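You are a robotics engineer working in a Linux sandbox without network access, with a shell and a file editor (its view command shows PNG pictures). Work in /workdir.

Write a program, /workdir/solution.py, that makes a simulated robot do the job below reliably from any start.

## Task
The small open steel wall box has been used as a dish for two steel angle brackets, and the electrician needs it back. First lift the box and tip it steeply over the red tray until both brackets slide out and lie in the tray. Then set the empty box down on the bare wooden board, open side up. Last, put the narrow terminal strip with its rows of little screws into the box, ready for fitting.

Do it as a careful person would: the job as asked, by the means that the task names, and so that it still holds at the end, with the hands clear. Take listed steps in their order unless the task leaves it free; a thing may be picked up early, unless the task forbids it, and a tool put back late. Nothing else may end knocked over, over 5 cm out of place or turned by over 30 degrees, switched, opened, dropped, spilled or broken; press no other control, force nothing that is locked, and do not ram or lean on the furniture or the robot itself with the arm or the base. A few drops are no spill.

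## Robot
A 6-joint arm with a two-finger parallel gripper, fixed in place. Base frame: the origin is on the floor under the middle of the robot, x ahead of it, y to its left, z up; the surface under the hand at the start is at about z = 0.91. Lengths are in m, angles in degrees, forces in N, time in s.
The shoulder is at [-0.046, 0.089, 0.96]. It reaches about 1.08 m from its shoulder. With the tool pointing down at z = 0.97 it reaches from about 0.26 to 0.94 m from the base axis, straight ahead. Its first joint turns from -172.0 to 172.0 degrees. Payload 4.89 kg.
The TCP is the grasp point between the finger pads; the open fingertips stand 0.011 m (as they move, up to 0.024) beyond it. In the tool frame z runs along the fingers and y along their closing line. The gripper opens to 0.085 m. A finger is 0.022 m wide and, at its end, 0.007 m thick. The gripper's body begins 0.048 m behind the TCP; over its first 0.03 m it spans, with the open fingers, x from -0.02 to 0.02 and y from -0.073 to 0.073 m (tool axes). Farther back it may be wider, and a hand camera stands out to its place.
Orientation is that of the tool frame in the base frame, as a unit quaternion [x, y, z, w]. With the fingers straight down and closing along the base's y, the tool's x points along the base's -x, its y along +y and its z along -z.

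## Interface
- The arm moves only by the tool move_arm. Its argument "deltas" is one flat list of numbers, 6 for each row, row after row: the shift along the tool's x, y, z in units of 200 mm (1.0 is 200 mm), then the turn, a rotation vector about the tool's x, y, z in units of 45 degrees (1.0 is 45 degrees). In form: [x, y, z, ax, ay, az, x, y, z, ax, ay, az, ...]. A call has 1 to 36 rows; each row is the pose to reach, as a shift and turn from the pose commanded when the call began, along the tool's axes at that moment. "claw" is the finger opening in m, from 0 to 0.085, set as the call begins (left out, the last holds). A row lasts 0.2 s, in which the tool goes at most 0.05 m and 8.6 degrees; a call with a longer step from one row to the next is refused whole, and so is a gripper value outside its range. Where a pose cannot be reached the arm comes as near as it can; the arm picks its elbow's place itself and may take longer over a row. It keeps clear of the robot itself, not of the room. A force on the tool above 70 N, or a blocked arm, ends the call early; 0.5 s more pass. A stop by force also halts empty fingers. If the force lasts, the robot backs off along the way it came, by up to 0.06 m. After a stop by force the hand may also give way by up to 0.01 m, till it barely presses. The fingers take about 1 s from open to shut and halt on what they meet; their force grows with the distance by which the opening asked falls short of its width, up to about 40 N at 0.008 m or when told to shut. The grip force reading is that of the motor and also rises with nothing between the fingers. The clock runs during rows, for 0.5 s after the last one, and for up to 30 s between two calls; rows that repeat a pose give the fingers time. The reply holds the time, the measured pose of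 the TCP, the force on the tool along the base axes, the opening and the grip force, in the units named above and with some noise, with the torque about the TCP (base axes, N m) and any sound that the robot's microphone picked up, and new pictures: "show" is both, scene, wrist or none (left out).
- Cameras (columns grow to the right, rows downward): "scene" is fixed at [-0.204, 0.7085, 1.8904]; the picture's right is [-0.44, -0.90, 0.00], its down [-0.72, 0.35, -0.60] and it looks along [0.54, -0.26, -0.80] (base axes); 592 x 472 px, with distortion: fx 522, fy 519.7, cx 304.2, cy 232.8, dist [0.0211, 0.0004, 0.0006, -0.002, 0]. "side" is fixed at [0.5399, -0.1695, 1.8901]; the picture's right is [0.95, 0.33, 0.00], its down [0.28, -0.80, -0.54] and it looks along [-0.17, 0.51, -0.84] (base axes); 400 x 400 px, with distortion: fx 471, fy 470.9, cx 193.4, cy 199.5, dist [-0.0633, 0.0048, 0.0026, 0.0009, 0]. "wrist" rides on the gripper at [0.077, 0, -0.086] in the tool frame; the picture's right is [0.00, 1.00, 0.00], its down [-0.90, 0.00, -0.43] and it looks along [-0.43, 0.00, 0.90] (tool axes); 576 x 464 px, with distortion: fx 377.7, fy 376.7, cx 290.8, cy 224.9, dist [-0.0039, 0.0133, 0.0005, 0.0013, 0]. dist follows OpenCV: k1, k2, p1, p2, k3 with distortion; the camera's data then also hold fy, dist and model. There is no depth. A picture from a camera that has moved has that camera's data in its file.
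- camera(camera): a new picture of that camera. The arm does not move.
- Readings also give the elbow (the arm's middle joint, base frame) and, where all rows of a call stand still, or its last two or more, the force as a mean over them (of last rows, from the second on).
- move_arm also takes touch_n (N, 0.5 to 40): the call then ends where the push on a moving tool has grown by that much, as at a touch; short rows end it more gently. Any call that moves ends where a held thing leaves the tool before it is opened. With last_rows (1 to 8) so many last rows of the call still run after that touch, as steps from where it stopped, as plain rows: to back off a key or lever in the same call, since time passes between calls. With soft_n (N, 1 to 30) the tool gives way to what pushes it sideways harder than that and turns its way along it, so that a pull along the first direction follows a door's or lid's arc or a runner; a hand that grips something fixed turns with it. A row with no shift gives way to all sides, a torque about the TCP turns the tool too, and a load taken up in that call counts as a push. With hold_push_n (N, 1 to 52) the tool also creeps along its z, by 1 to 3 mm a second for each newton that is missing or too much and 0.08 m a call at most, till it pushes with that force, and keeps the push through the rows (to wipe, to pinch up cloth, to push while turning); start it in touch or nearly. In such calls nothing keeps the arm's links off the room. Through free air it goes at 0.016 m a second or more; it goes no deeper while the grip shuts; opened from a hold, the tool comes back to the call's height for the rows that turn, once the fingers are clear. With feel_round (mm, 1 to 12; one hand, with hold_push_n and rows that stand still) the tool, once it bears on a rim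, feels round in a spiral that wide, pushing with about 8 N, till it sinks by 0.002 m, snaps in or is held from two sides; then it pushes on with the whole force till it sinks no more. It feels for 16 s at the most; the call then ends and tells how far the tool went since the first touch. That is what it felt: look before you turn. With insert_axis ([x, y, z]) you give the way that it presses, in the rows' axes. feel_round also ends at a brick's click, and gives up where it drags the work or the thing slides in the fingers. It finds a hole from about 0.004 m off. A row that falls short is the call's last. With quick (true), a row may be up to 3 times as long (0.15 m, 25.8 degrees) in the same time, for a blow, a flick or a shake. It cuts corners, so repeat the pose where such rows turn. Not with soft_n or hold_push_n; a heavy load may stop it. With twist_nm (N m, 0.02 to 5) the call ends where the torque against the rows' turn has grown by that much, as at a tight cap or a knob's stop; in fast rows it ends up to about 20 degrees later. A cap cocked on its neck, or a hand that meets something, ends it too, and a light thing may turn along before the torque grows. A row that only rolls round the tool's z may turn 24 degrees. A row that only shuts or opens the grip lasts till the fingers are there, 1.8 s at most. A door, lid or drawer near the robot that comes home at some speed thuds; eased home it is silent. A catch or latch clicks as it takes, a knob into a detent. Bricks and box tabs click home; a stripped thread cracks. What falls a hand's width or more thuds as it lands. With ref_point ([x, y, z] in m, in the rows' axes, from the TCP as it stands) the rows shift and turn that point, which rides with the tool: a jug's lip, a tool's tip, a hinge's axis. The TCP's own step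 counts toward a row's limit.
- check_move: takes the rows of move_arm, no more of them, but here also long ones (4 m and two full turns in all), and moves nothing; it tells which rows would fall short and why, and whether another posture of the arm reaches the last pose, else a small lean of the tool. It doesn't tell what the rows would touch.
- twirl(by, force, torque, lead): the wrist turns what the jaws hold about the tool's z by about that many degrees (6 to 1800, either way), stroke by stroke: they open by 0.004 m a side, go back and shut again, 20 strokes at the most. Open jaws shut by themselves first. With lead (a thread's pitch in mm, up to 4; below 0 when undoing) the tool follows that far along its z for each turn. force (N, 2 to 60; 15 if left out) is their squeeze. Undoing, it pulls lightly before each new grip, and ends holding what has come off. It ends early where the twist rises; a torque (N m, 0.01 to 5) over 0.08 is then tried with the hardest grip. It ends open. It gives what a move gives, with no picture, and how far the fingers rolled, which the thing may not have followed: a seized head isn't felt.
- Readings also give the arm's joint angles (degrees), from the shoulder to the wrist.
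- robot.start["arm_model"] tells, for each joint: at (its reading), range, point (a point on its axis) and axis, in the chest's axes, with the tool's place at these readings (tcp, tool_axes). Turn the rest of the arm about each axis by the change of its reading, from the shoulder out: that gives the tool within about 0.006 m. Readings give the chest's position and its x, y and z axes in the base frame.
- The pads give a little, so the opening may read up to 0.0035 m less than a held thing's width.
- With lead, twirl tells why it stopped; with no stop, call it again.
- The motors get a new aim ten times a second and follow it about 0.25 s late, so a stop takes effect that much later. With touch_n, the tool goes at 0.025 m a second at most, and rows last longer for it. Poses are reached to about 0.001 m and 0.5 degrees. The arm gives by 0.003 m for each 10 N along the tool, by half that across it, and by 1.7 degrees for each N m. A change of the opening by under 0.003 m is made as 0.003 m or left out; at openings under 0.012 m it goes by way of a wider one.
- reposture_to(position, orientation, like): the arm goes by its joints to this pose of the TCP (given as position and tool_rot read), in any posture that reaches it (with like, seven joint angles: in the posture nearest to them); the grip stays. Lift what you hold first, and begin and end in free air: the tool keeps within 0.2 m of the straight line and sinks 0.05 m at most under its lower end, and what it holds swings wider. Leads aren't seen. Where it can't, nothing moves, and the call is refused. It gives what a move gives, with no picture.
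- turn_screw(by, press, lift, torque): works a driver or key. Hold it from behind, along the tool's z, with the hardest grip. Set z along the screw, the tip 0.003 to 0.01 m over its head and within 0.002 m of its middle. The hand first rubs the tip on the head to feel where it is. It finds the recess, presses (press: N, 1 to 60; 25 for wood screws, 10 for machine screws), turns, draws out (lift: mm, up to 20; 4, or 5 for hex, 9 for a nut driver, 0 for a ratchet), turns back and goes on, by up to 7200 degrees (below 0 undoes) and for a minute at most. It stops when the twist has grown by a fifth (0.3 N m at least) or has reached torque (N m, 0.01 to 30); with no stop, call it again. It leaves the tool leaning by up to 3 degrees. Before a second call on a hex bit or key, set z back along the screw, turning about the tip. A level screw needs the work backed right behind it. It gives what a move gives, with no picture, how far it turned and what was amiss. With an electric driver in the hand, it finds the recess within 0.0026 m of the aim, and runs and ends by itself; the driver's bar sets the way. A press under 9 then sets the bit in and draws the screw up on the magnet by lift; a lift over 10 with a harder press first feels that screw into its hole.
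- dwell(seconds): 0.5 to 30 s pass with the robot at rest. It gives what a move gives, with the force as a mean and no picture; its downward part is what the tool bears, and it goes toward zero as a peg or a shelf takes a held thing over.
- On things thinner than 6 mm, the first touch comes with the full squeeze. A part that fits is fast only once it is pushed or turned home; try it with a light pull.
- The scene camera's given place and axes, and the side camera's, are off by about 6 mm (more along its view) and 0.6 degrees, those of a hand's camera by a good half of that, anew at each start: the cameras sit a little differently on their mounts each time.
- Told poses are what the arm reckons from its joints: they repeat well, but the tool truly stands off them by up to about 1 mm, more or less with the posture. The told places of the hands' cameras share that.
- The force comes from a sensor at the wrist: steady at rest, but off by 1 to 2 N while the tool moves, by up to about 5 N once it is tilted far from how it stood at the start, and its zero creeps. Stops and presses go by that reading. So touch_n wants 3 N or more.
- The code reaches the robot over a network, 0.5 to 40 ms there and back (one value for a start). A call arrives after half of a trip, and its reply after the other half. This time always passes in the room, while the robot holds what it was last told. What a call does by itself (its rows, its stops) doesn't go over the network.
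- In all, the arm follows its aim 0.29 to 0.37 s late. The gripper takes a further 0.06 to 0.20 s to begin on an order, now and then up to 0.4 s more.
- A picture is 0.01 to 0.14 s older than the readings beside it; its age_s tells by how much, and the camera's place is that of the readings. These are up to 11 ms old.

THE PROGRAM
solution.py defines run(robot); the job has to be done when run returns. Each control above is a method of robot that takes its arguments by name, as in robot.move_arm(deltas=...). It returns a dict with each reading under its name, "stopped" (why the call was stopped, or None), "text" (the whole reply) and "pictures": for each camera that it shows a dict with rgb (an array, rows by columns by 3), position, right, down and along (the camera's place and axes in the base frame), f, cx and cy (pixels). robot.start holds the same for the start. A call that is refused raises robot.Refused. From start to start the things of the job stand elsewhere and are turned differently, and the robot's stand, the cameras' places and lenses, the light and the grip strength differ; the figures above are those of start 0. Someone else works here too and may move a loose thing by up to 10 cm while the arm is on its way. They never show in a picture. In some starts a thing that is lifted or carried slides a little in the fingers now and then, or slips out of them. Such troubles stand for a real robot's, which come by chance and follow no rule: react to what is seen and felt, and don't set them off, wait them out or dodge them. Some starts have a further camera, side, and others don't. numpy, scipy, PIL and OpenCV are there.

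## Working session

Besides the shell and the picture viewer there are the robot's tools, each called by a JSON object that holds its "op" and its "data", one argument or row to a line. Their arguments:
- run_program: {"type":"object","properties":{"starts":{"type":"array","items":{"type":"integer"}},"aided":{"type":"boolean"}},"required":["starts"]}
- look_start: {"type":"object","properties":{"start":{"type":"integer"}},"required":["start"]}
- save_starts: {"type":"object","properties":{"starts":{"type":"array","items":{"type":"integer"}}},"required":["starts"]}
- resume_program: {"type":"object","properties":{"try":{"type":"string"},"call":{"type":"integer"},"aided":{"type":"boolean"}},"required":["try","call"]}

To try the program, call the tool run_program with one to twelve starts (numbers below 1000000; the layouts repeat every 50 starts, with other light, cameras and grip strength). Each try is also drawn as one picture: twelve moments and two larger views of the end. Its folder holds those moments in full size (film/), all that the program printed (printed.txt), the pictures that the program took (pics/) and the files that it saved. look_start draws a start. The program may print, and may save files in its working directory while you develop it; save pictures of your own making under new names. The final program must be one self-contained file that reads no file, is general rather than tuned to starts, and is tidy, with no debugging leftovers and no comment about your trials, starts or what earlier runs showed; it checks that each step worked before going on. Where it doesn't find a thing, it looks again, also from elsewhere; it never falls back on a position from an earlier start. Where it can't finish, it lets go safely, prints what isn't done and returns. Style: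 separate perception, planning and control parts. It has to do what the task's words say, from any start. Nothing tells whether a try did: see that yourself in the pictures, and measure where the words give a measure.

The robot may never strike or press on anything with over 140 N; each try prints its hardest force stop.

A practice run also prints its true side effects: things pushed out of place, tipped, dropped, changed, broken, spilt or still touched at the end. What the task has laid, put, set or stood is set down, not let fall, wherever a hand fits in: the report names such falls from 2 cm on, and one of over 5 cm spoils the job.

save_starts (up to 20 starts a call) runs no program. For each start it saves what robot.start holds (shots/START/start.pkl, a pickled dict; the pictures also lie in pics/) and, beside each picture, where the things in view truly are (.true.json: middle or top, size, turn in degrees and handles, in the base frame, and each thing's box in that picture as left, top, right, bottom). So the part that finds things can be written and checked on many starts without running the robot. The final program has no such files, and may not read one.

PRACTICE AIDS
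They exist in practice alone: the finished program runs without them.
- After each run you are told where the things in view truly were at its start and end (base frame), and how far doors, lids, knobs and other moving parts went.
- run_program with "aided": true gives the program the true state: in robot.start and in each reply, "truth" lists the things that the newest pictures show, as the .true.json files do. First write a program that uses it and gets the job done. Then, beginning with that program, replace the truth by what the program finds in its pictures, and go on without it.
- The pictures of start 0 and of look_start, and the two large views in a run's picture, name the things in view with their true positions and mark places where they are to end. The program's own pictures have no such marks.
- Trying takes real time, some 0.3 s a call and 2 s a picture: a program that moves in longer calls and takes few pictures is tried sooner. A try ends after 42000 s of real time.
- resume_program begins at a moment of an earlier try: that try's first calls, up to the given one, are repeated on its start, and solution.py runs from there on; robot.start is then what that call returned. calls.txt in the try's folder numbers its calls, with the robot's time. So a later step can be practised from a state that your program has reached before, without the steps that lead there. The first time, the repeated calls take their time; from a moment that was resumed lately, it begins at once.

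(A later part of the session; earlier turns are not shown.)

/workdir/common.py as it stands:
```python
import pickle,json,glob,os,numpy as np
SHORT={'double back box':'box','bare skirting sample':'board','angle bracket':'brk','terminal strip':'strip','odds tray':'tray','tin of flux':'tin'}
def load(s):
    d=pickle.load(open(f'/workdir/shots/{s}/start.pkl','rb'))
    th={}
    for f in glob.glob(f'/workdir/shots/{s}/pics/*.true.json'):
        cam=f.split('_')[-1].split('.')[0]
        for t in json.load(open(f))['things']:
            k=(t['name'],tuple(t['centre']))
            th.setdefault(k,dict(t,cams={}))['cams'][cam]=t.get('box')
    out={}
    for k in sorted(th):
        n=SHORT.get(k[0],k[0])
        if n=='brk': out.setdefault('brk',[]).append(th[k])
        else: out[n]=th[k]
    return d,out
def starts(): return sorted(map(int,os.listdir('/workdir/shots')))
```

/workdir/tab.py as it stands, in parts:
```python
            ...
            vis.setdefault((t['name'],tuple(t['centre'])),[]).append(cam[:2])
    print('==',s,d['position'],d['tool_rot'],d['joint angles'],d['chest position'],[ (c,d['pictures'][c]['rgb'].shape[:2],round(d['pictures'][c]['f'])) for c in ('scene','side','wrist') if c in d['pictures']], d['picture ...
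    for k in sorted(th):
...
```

View /workdir/v/z_box.jpg

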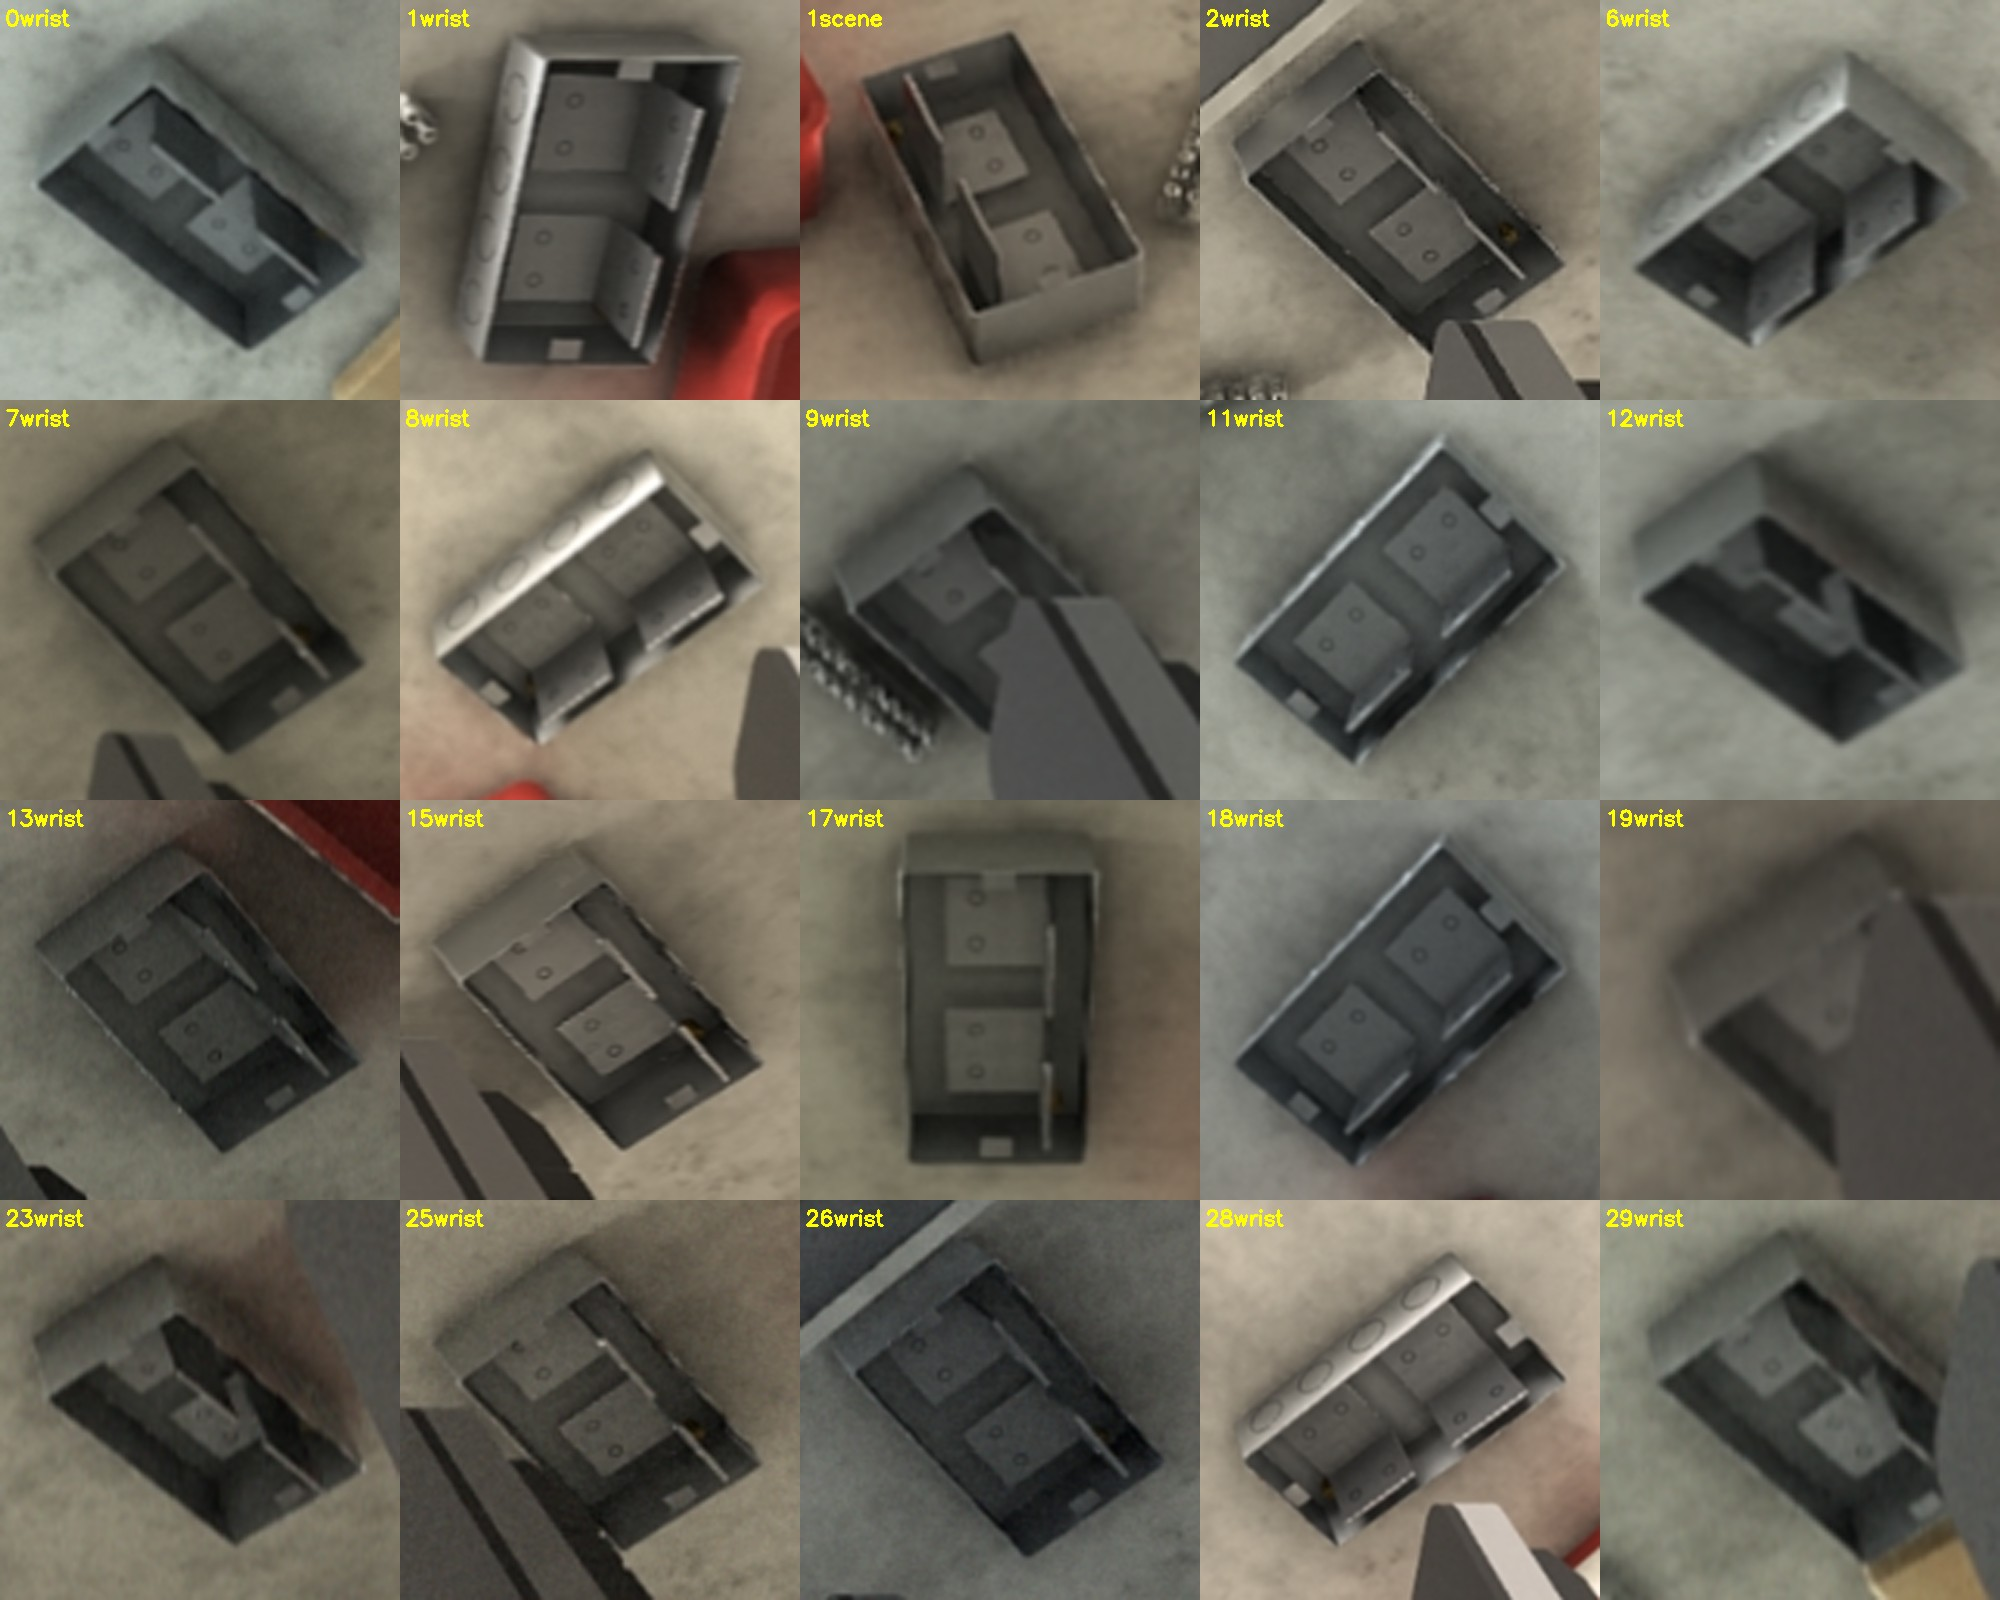

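View /workdir/v/side0.jpg

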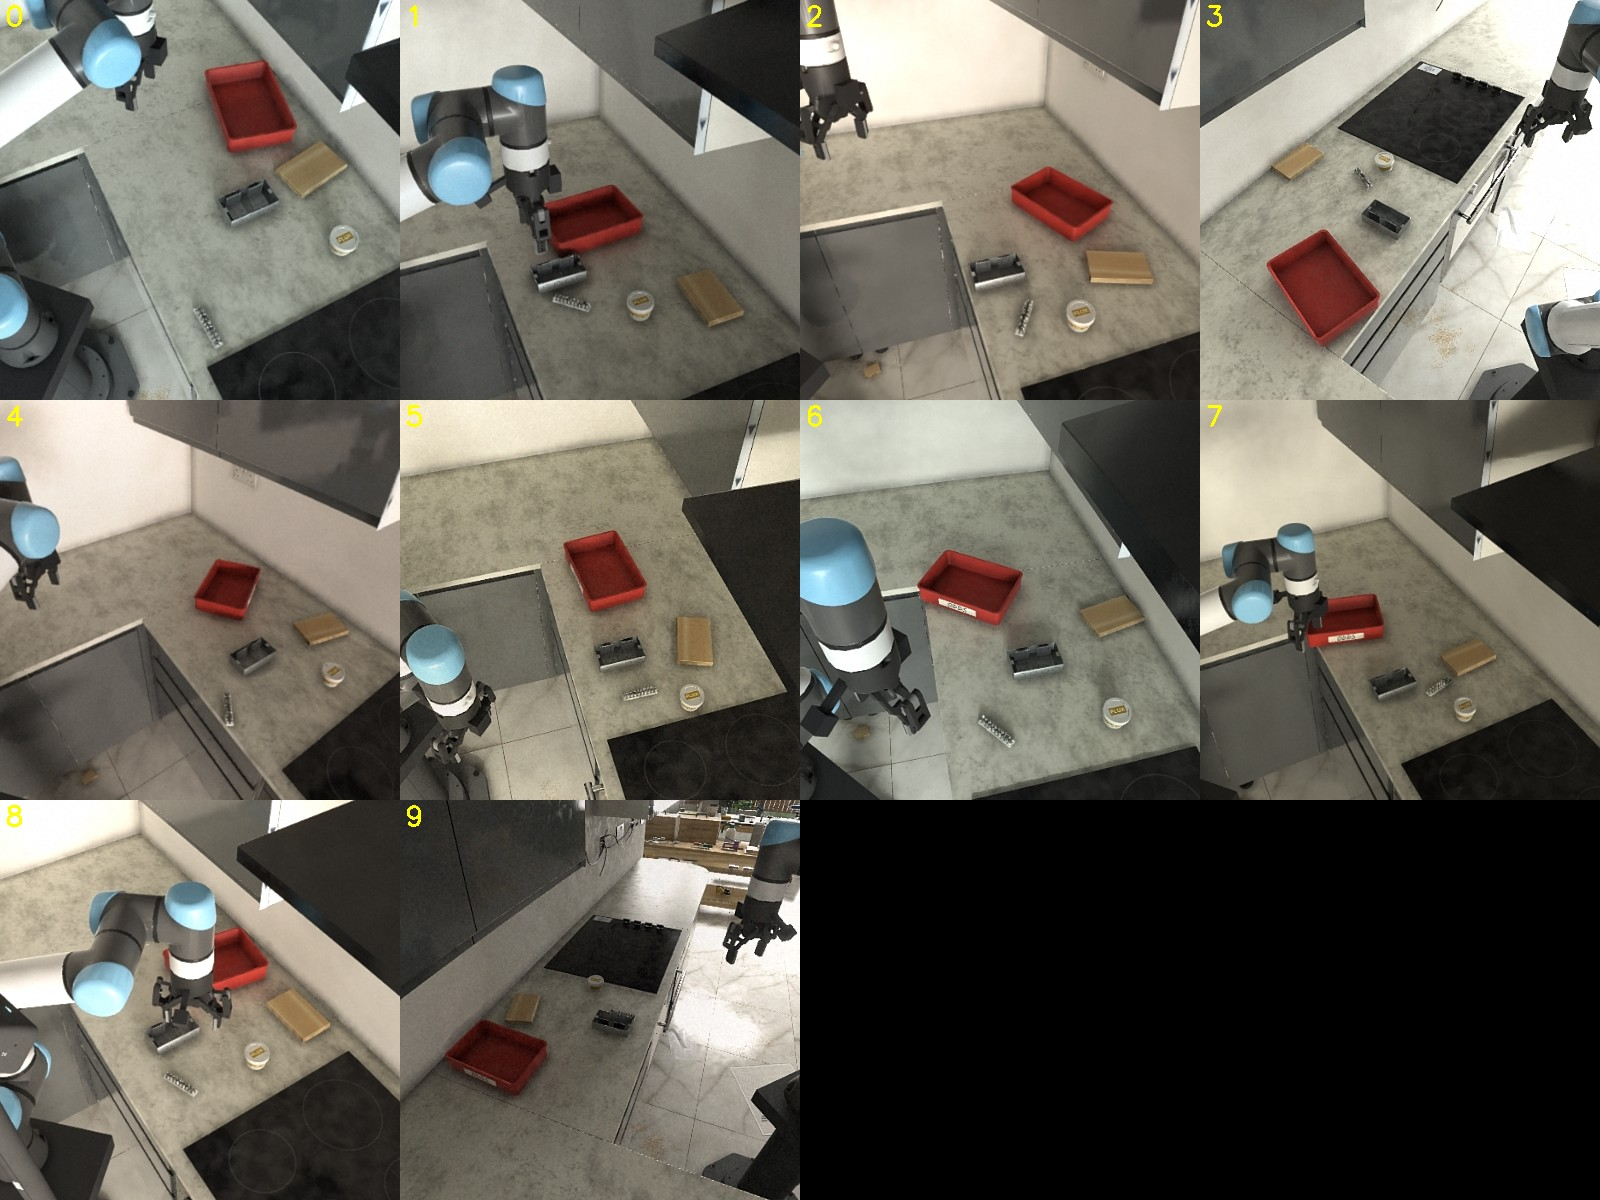

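View /workdir/v/z_strip.jpg

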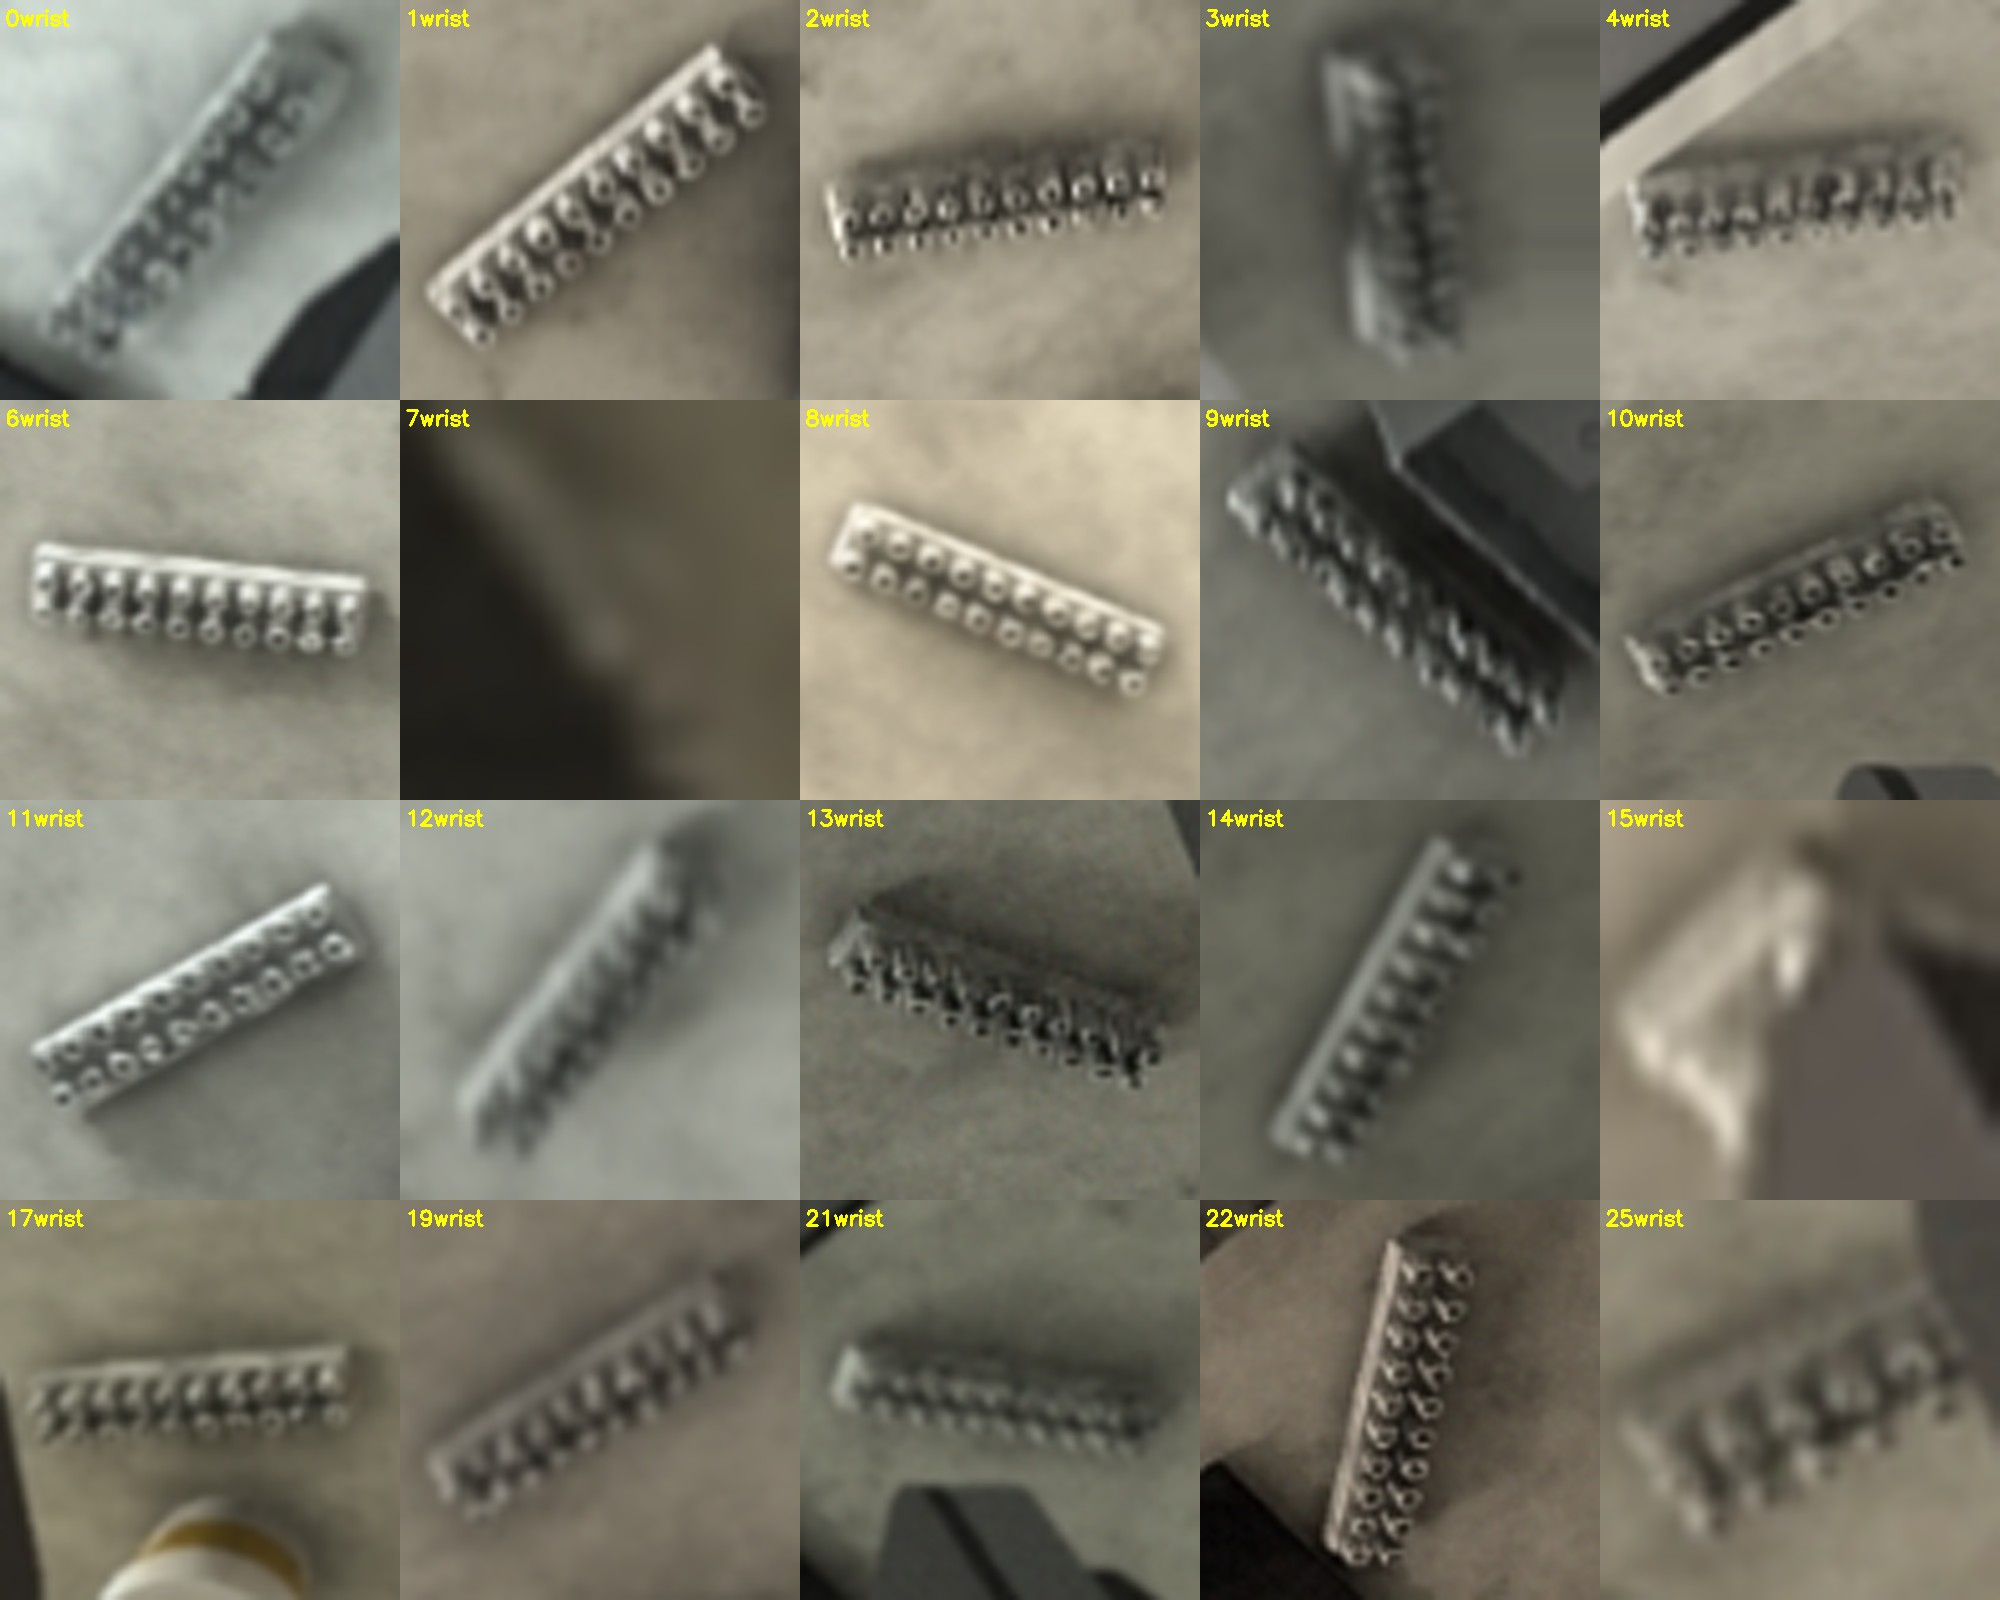

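```bash
cd /workdir; python3 - <<'E'
from common import *
import cv2
# orthographic top views in the counter's frame (u toward wall = box yaw, v left)
def proj(c,P):
    d=P-c['position']
    x=d@c['right'];y=d@c['down'];z=d@c['along']
    x=x/z;y=y/z
    k1,k2,p1,p2,k3=c['dist'];r2=x*x+y*y
    g=1+k1*r2+k2*r2*r2+k3*r2**3
    xd=x*g+2*p1*x*y+p2*(r2+2*x*x);yd=y*g+p1*(r2+2*y*y)+2*p2*x*y
    return np.stack([c['f']*xd+c['cx'],c['fy']*yd+c['cy']],-1),z
ims=[]
for s in (0,1,2,3,6,8,13,28):
    d,t=load(s)
    a=np.radians(t['box']['yaw']);U=np.array([np.cos(a),np.sin(a),0]);V=np.array([-np.sin(a),np.cos(a),0])
    us=np.arange(1.3,0,-0.003);vs=np.arange(0.9,-0.6,-0.003)
    P=us[:,None,None]*U+vs[None,:,None]*V+[0,0,.91]
    c=d['pictures']['scene']
    uv,z=proj(c,P)
    im=cv2.remap(c['rgb'][:,:,::-1].copy(),uv[...,0].astype('f'),uv[...,1].astype('f'),1)
    for u in np.arange(0.1,1.3,0.1):
        y=int((1.3-u)/.003);cv2.line(im,(0,y),(20,y),(0,255,255));cv2.putText(im,f'{u:.1f}',(22,y+4),0,.4,(0,255,255))
    for v in np.arange(-.5,.9,0.1):
        x=int((.9-v)/.003);cv2.line(im,(x,0),(x,10),(0,255,255));cv2.putText(im,f'{v:.1f}',(x-12,22),0,.35,(0,255,255))
    cv2.putText(im,str(s),(450,420),0,.8,(0,255,0),2)
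    ims.append(im)
cv2.imwrite('v/o.jpg',np.vstack([np.hstack(ims[:4]),np.hstack(ims[4:])]),[1,92])
for s in starts():
    d,t=load(s)
    a=np.radians(t['box']['yaw']);U=np.array([np.cos(a),np.sin(a),0]);V=np.array([-np.sin(a),np.cos(a),0])
    def uv(n):
        if n not in t: return '--'
        p=np.array(t[n]['centre']);return f"{n} {p@U:.2f} {p@V:5.2f} {(t[n]['yaw']-t['box']['yaw']+90)%180-90:4.0f}"
    print(s,t['box']['yaw'],*[uv(n) for n in ('box','tray','board','strip','tin')],sep=' | ')
E
```

```text
0 | 45.0 | box 0.64 -0.02    0 | tray 0.79  0.25   77 | board 0.84  0.00   10 | strip 0.42 -0.24  -88 | --
1 | 0.0 | box 0.58  0.32    0 | tray 0.73  0.48    4 | board 0.90  0.10   89 | strip 0.58  0.22  -44 | tin 0.72  0.13    0
2 | 45.0 | box 0.67  0.03    0 | tray 0.94  0.24  -65 | board 0.98 -0.04  -19 | strip 0.69 -0.11   55 | --
3 | 45.0 | box 0.68 -0.00    0 | tray 0.69  0.27  -17 | board 1.09 -0.04   85 | strip 0.85 -0.11  -24 | --
4 | 45.0 | box 0.79  0.08    0 | tray 0.93  0.37   35 | board 1.07  0.04  -14 | strip 0.62 -0.02   56 | --
5 | 45.0 | box 0.73 -0.03    0 | tray 0.77  0.28  -85 | board 0.96 -0.04   70 | strip 0.75 -0.16   -1 | --
6 | -45.0 | box 0.70  0.18    0 | tray 0.58  0.47  -37 | board 0.96  0.29   11 | strip 0.56  0.02  -52 | --
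7 | 45.0 | box 0.73  0.04    0 | tray 0.70  0.38  -15 | board 1.01  0.05    5 | strip 0.86 -0.02   14 | --
8 | -45.0 | box 0.52  0.08    0 | tray 0.76  0.22   -7 | board 0.86 -0.05  -89 | strip 0.46 -0.06  -68 | tin 0.67 -0.11    0
9 | 45.0 | box 0.73 -0.02    0 | tray 1.01  0.27   -3 | board 1.08  0.02  -72 | strip 0.71 -0.09    1 | --
10 | 45.0 | box 0.86 -0.02    0 | tray 1.00  0.20   16 | board 1.09 -0.08   21 | strip 0.67 -0.14   74 | --
11 | -45.0 | box 0.48  0.02    0 | tray 0.68  0.30  -67 | board 0.86 -0.02    3 | strip 0.48 -0.10  -19 | --
12 | 45.0 | box 0.73 -0.01    0 | tray 0.79  0.31  -69 | board 1.06  0.06   43 | strip 0.67 -0.16  -74 | --
13 | 45.0 | box 0.78  0.11    0 | tray 0.75  0.27   10 | board 1.09  0.11   47 | strip 0.87 -0.17   20 | --
14 | 45.0 | box 0.70  0.13    0 | tray 0.72  0.31   -4 | board 0.91  0.05   -6 | strip 0.72 -0.02  -59 | --
15 | 45.0 | box 0.73 -0.04    0 | tray 0.80  0.31  -43 | board 1.06 -0.08   27 | strip 0.73 -0.13   11 | --
16 | 45.0 | box 0.68  0.01    0 | tray 0.66  0.26  -47 | board 1.07 -0.18   78 | strip 0.89 -0.11   86 | --
17 | 0.0 | box 0.53  0.26    0 | tray 0.64  0.47   -5 | board 0.91  0.30  -19 | strip 0.60  0.07  -84 | --
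18 | -45.0 | box 0.53  0.17    0 | tray 0.71  0.34   -8 | board 0.84  0.08   14 | strip 0.69 -0.11  -87 | tin 0.67 -0.02    0
19 | 45.0 | box 0.73  0.12    0 | tray 0.91  0.35  -72 | board 1.03 -0.12    9 | strip 0.76 -0.02   88 | --
20 | -45.0 | box 0.53  0.20    0 | tray 0.57  0.44  -53 | board 0.88  0.16  -56 | strip 0.45  0.10  -31 | --
21 | 45.0 | box 0.68  0.03    0 | tray 0.79  0.31  -62 | board 1.01 -0.16   35 | strip 0.65 -0.19   35 | --
22 | 45.0 | box 0.82  0.03    0 | tray 0.80  0.28  -39 | board 1.06  0.02  -84 | strip 0.69 -0.22  -48 | --
23 | 45.0 | box 0.73  0.09    0 | tray 0.80  0.28    5 | board 1.03  0.06   -6 | strip 0.83 -0.18  -40 | --
24 | 45.0 | box 0.77  0.03    0 | tray 0.92  0.30  -46 | board 0.93  0.02  -79 | strip 0.79 -0.06   -1 | --
25 | 45.0 | box 0.73 -0.04    0 | tray 0.78  0.24  -28 | board 1.06  0.08   50 | strip 0.76 -0.18   81 | --
26 | 45.0 | box 0.66  0.03    0 | tray 0.81  0.32   70 | board 1.07 -0.03   87 | strip 0.67 -0.20   49 | --
27 | 45.0 | box 0.73  0.18    0 | tray 0.82  0.39   24 | board 1.01 -0.05  -14 | strip 0.63  0.22   76 | --
28 | -45.0 | box 0.48 -0.09    0 | tray 0.49  0.15   10 | board 0.85  0.03   70 | strip 0.52 -0.27   46 | tin 0.62 -0.28    0
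29 | 45.0 | box 0.73 -0.04    0 | tray 0.88  0.15   10 | board 0.90 -0.04   -4 | strip 0.73 -0.18    7 | --
30 | 0.0 | box 0.64 -0.02    0 | tray 0.77  0.28   31 | board 0.96 -0.11   79 | strip 0.61 -0.20   65 | --
31 | 45.0 | box 0.78  0.20    0 | tray 0.85  0.41  -90 | board 0.97  0.12    1 | strip 0.71 -0.11  -37 | --
32 | 45.0 | box 0.60  0.08    0 | tray 0.86  0.39   25 | board 1.00 -0.04   54 | strip 0.73  0.03  -82 | --
33 | 45.0 | box 0.74 -0.02    0 | tray 0.81  0.28   54 | board 1.02 -0.09   69 | strip 0.80 -0.09   -5 | --
34 | 45.0 | box 0.84  0.08    0 | tray 0.80  0.29   14 | board 1.04  0.20  -87 | strip 0.83 -0.03   -7 | --
35 | 45.0 | box 0.74  0.08    0 | tray 0.81  0.38    3 | board 1.02  0.18   19 | strip 0.69 -0.17   -8 | --
36 | 0.0 | box 0.61  0.38    0 | tray 0.62  0.56  -15 | board 0.87  0.33  -69 | strip 0.49  0.23  -36 | --
37 | 45.0 | box 0.77  0.03    0 | tray 0.87  0.25  -68 | board 1.08 -0.18   74 | strip 0.66 -0.18    2 | --
38 | 45.0 | box 0.73  0.12    0 | tray 0.98  0.29  -46 | board 1.01 -0.01  -77 | strip 0.78 -0.04   82 | --
39 | 45.0 | box 0.68 -0.10    0 | tray 0.88  0.15  -73 | board 0.98 -0.17   62 | strip 0.63 -0.23  -89 | --
```

View /workdir/v/o.jpg

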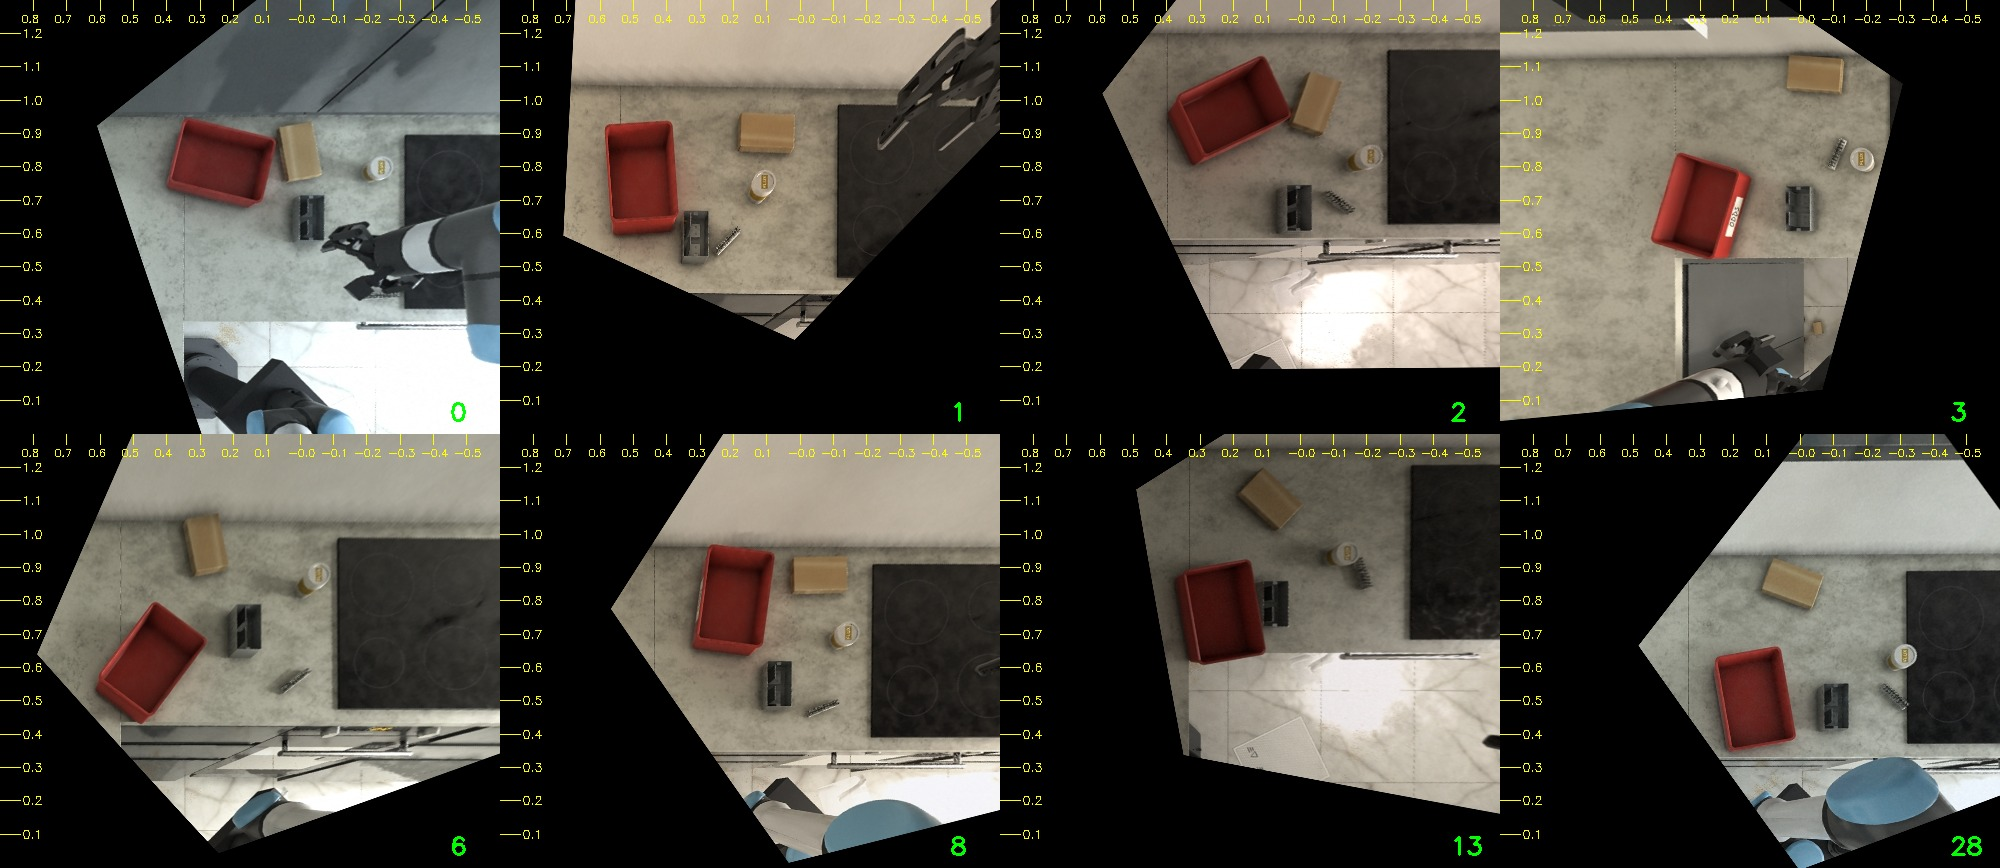

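```bash
cd /workdir; python3 -c "
import cv2
im=cv2.imread('v/z_board.jpg');cv2.imwrite('v/a.jpg',cv2.resize(im[:800],None,fx=.7,fy=.7))"
cat > kin.py <<'E'
import numpy as np
from scipy.spatial.transform import Rotation as Rot
def rot(axis,deg): return Rot.from_rotvec(np.radians(deg)*np.asarray(axis,float)).as_matrix()
class Arm:
    def __init__(s,start):
        m=start['arm_model']; idx=[0,1,3,4,5,6]
        A=np.array(start['chest axes']).T; o=np.array(start['chest position'])
        s.q0=np.array(m['at'])[idx]; s.lim=np.array(m['range'])[idx]
        s.pt=np.array(m['point'])[idx]@A.T+o; s.ax=np.array(m['axis'])[idx]@A.T
        s.ax/=np.linalg.norm(s.ax,axis=1)[:,None]
        s.p0=np.array(m['tcp'])@A.T+o; s.R0=A@np.array(m['tool_axes']).T
    def fk(s,q):
        R=np.eye(3);t=np.zeros(3);P=[];X=[]
        for i in range(6):
            P.append(R@s.pt[i]+t);X.append(R@s.ax[i])
            r=rot(s.ax[i],q[i]-s.q0[i]); t=t+R@(s.pt[i]-r@s.pt[i]); R=R@r
        return R@s.p0+t,R@s.R0,np.array(P),np.array(X)
E
python3 - <<'E'
from common import *
from kin import *
np.set_printoptions(precision=4,suppress=True)
for s in (0,6,20):
    d,t=load(s);a=Arm(d)
    p,R,P,X=a.fk(np.zeros(6));print(p,R,P,X,a.lim,sep='\n')
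    c=d['pictures']['wrist'];Rt=Rot.from_quat(d['tool_rot']).as_matrix()
    print('cam',Rt.T@(c['position']-d['position']),Rt.T@c['along'],Rt.T@c['right'],c['f'],c['fy'],c['cx'],c['cy'],c['dist'])
E
```

```text
[0.1598 0.3759 1.777 ]
[[-1.      0.0002  0.0002]
 [ 0.0002 -0.0001  1.    ]
 [ 0.0002  1.      0.0001]]
[[ 0.0598 -0.0001  0.96  ]
 [ 0.0599  0.1379  0.96  ]
 [ 0.0598  0.0069  1.385 ]
 [ 0.0598  0.0069  1.777 ]
 [ 0.0598  0.1339  1.777 ]
 [ 0.1598  0.2339  1.777 ]]
[[ 0.      0.      1.    ]
 [ 0.0001  1.      0.    ]
 [ 0.0001  1.     -0.    ]
 [-0.0001 -1.      0.    ]
 [-1.      0.0001  0.0001]
 [ 0.0002  1.      0.0001]]
[[-170.  170.]
 [ -95.  112.]
 [   2.  164.]
 [ -66.  273.]
 [-170.  170.]
 [-175.  175.]]
cam [ 0.0771 -0.0004 -0.0851] [-0.4309 -0.0021  0.9024] [-0.0008  1.      0.0019] 377.7 376.7 290.8 224.9 [-0.0039  0.0133  0.0005  0.0013  0.    ]
[0.1596 0.3761 1.7769]
[[-1.     -0.0001 -0.0005]
 [-0.0005  0.      1.    ]
 [-0.0001  1.     -0.    ]]
[[0.0599 0.     0.96  ]
 [0.0598 0.138  0.96  ]
 [0.0599 0.007  1.385 ]
 [0.0599 0.007  1.7769]
 [0.0598 0.1341 1.7769]
 [0.1598 0.2341 1.777 ]]
[[ 0.      0.      1.    ]
 [-0.0004  1.      0.    ]
 [-0.0004  1.     -0.    ]
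 [ 0.0004 -1.      0.    ]
 [-1.     -0.0004 -0.0002]
 [-0.0005  1.     -0.    ]]
[[-170.  170.]
 [ -95.  112.]
 [   2.  164.]
 [ -66.  273.]
 [-170.  170.]
 [-175.  175.]]
cam [ 0.077  -0.     -0.0853] [-0.4286  0.0003  0.9035] [-0.0006  1.     -0.0006] 377.7 376.7 290.8 224.9 [-0.0039  0.0133  0.0005  0.0013  0.    ]
[0.1598 0.376  1.7771]
[[-1.      0.0002 -0.0004]
 [-0.0004 -0.0001  1.    ]
 [ 0.0002  1.      0.0001]]
[[ 0.0599 -0.0001  0.9601]
 [ 0.0598  0.1379  0.9601]
 [ 0.0599  0.007   1.3851]
 [ 0.0599  0.007   1.7771]
 [ 0.0599  0.1339  1.7771]
 [ 0.1599  0.234   1.7772]]
[[ 0.      0.      1.    ]
 [-0.0004  1.      0.    ]
 [-0.0004  1.      0.    ]
 [ 0.0004 -1.      0.    ]
 [-1.     -0.0004  0.0002]
 [-0.0004  1.      0.0001]]
[[-170.  170.]
 [ -95.  112.]
 [   2.  164.]
 [ -66.  273.]
 [-170.  170.]
 [-175.  175.]]
cam [ 0.0766 -0.0002 -0.0851] [-0.4288 -0.001   0.9034] [-0.0001  1.      0.001 ] 377.7 376.7 290.8 224.9 [-0.0039  0.0133  0.0005  0.0013  0.    ]
```

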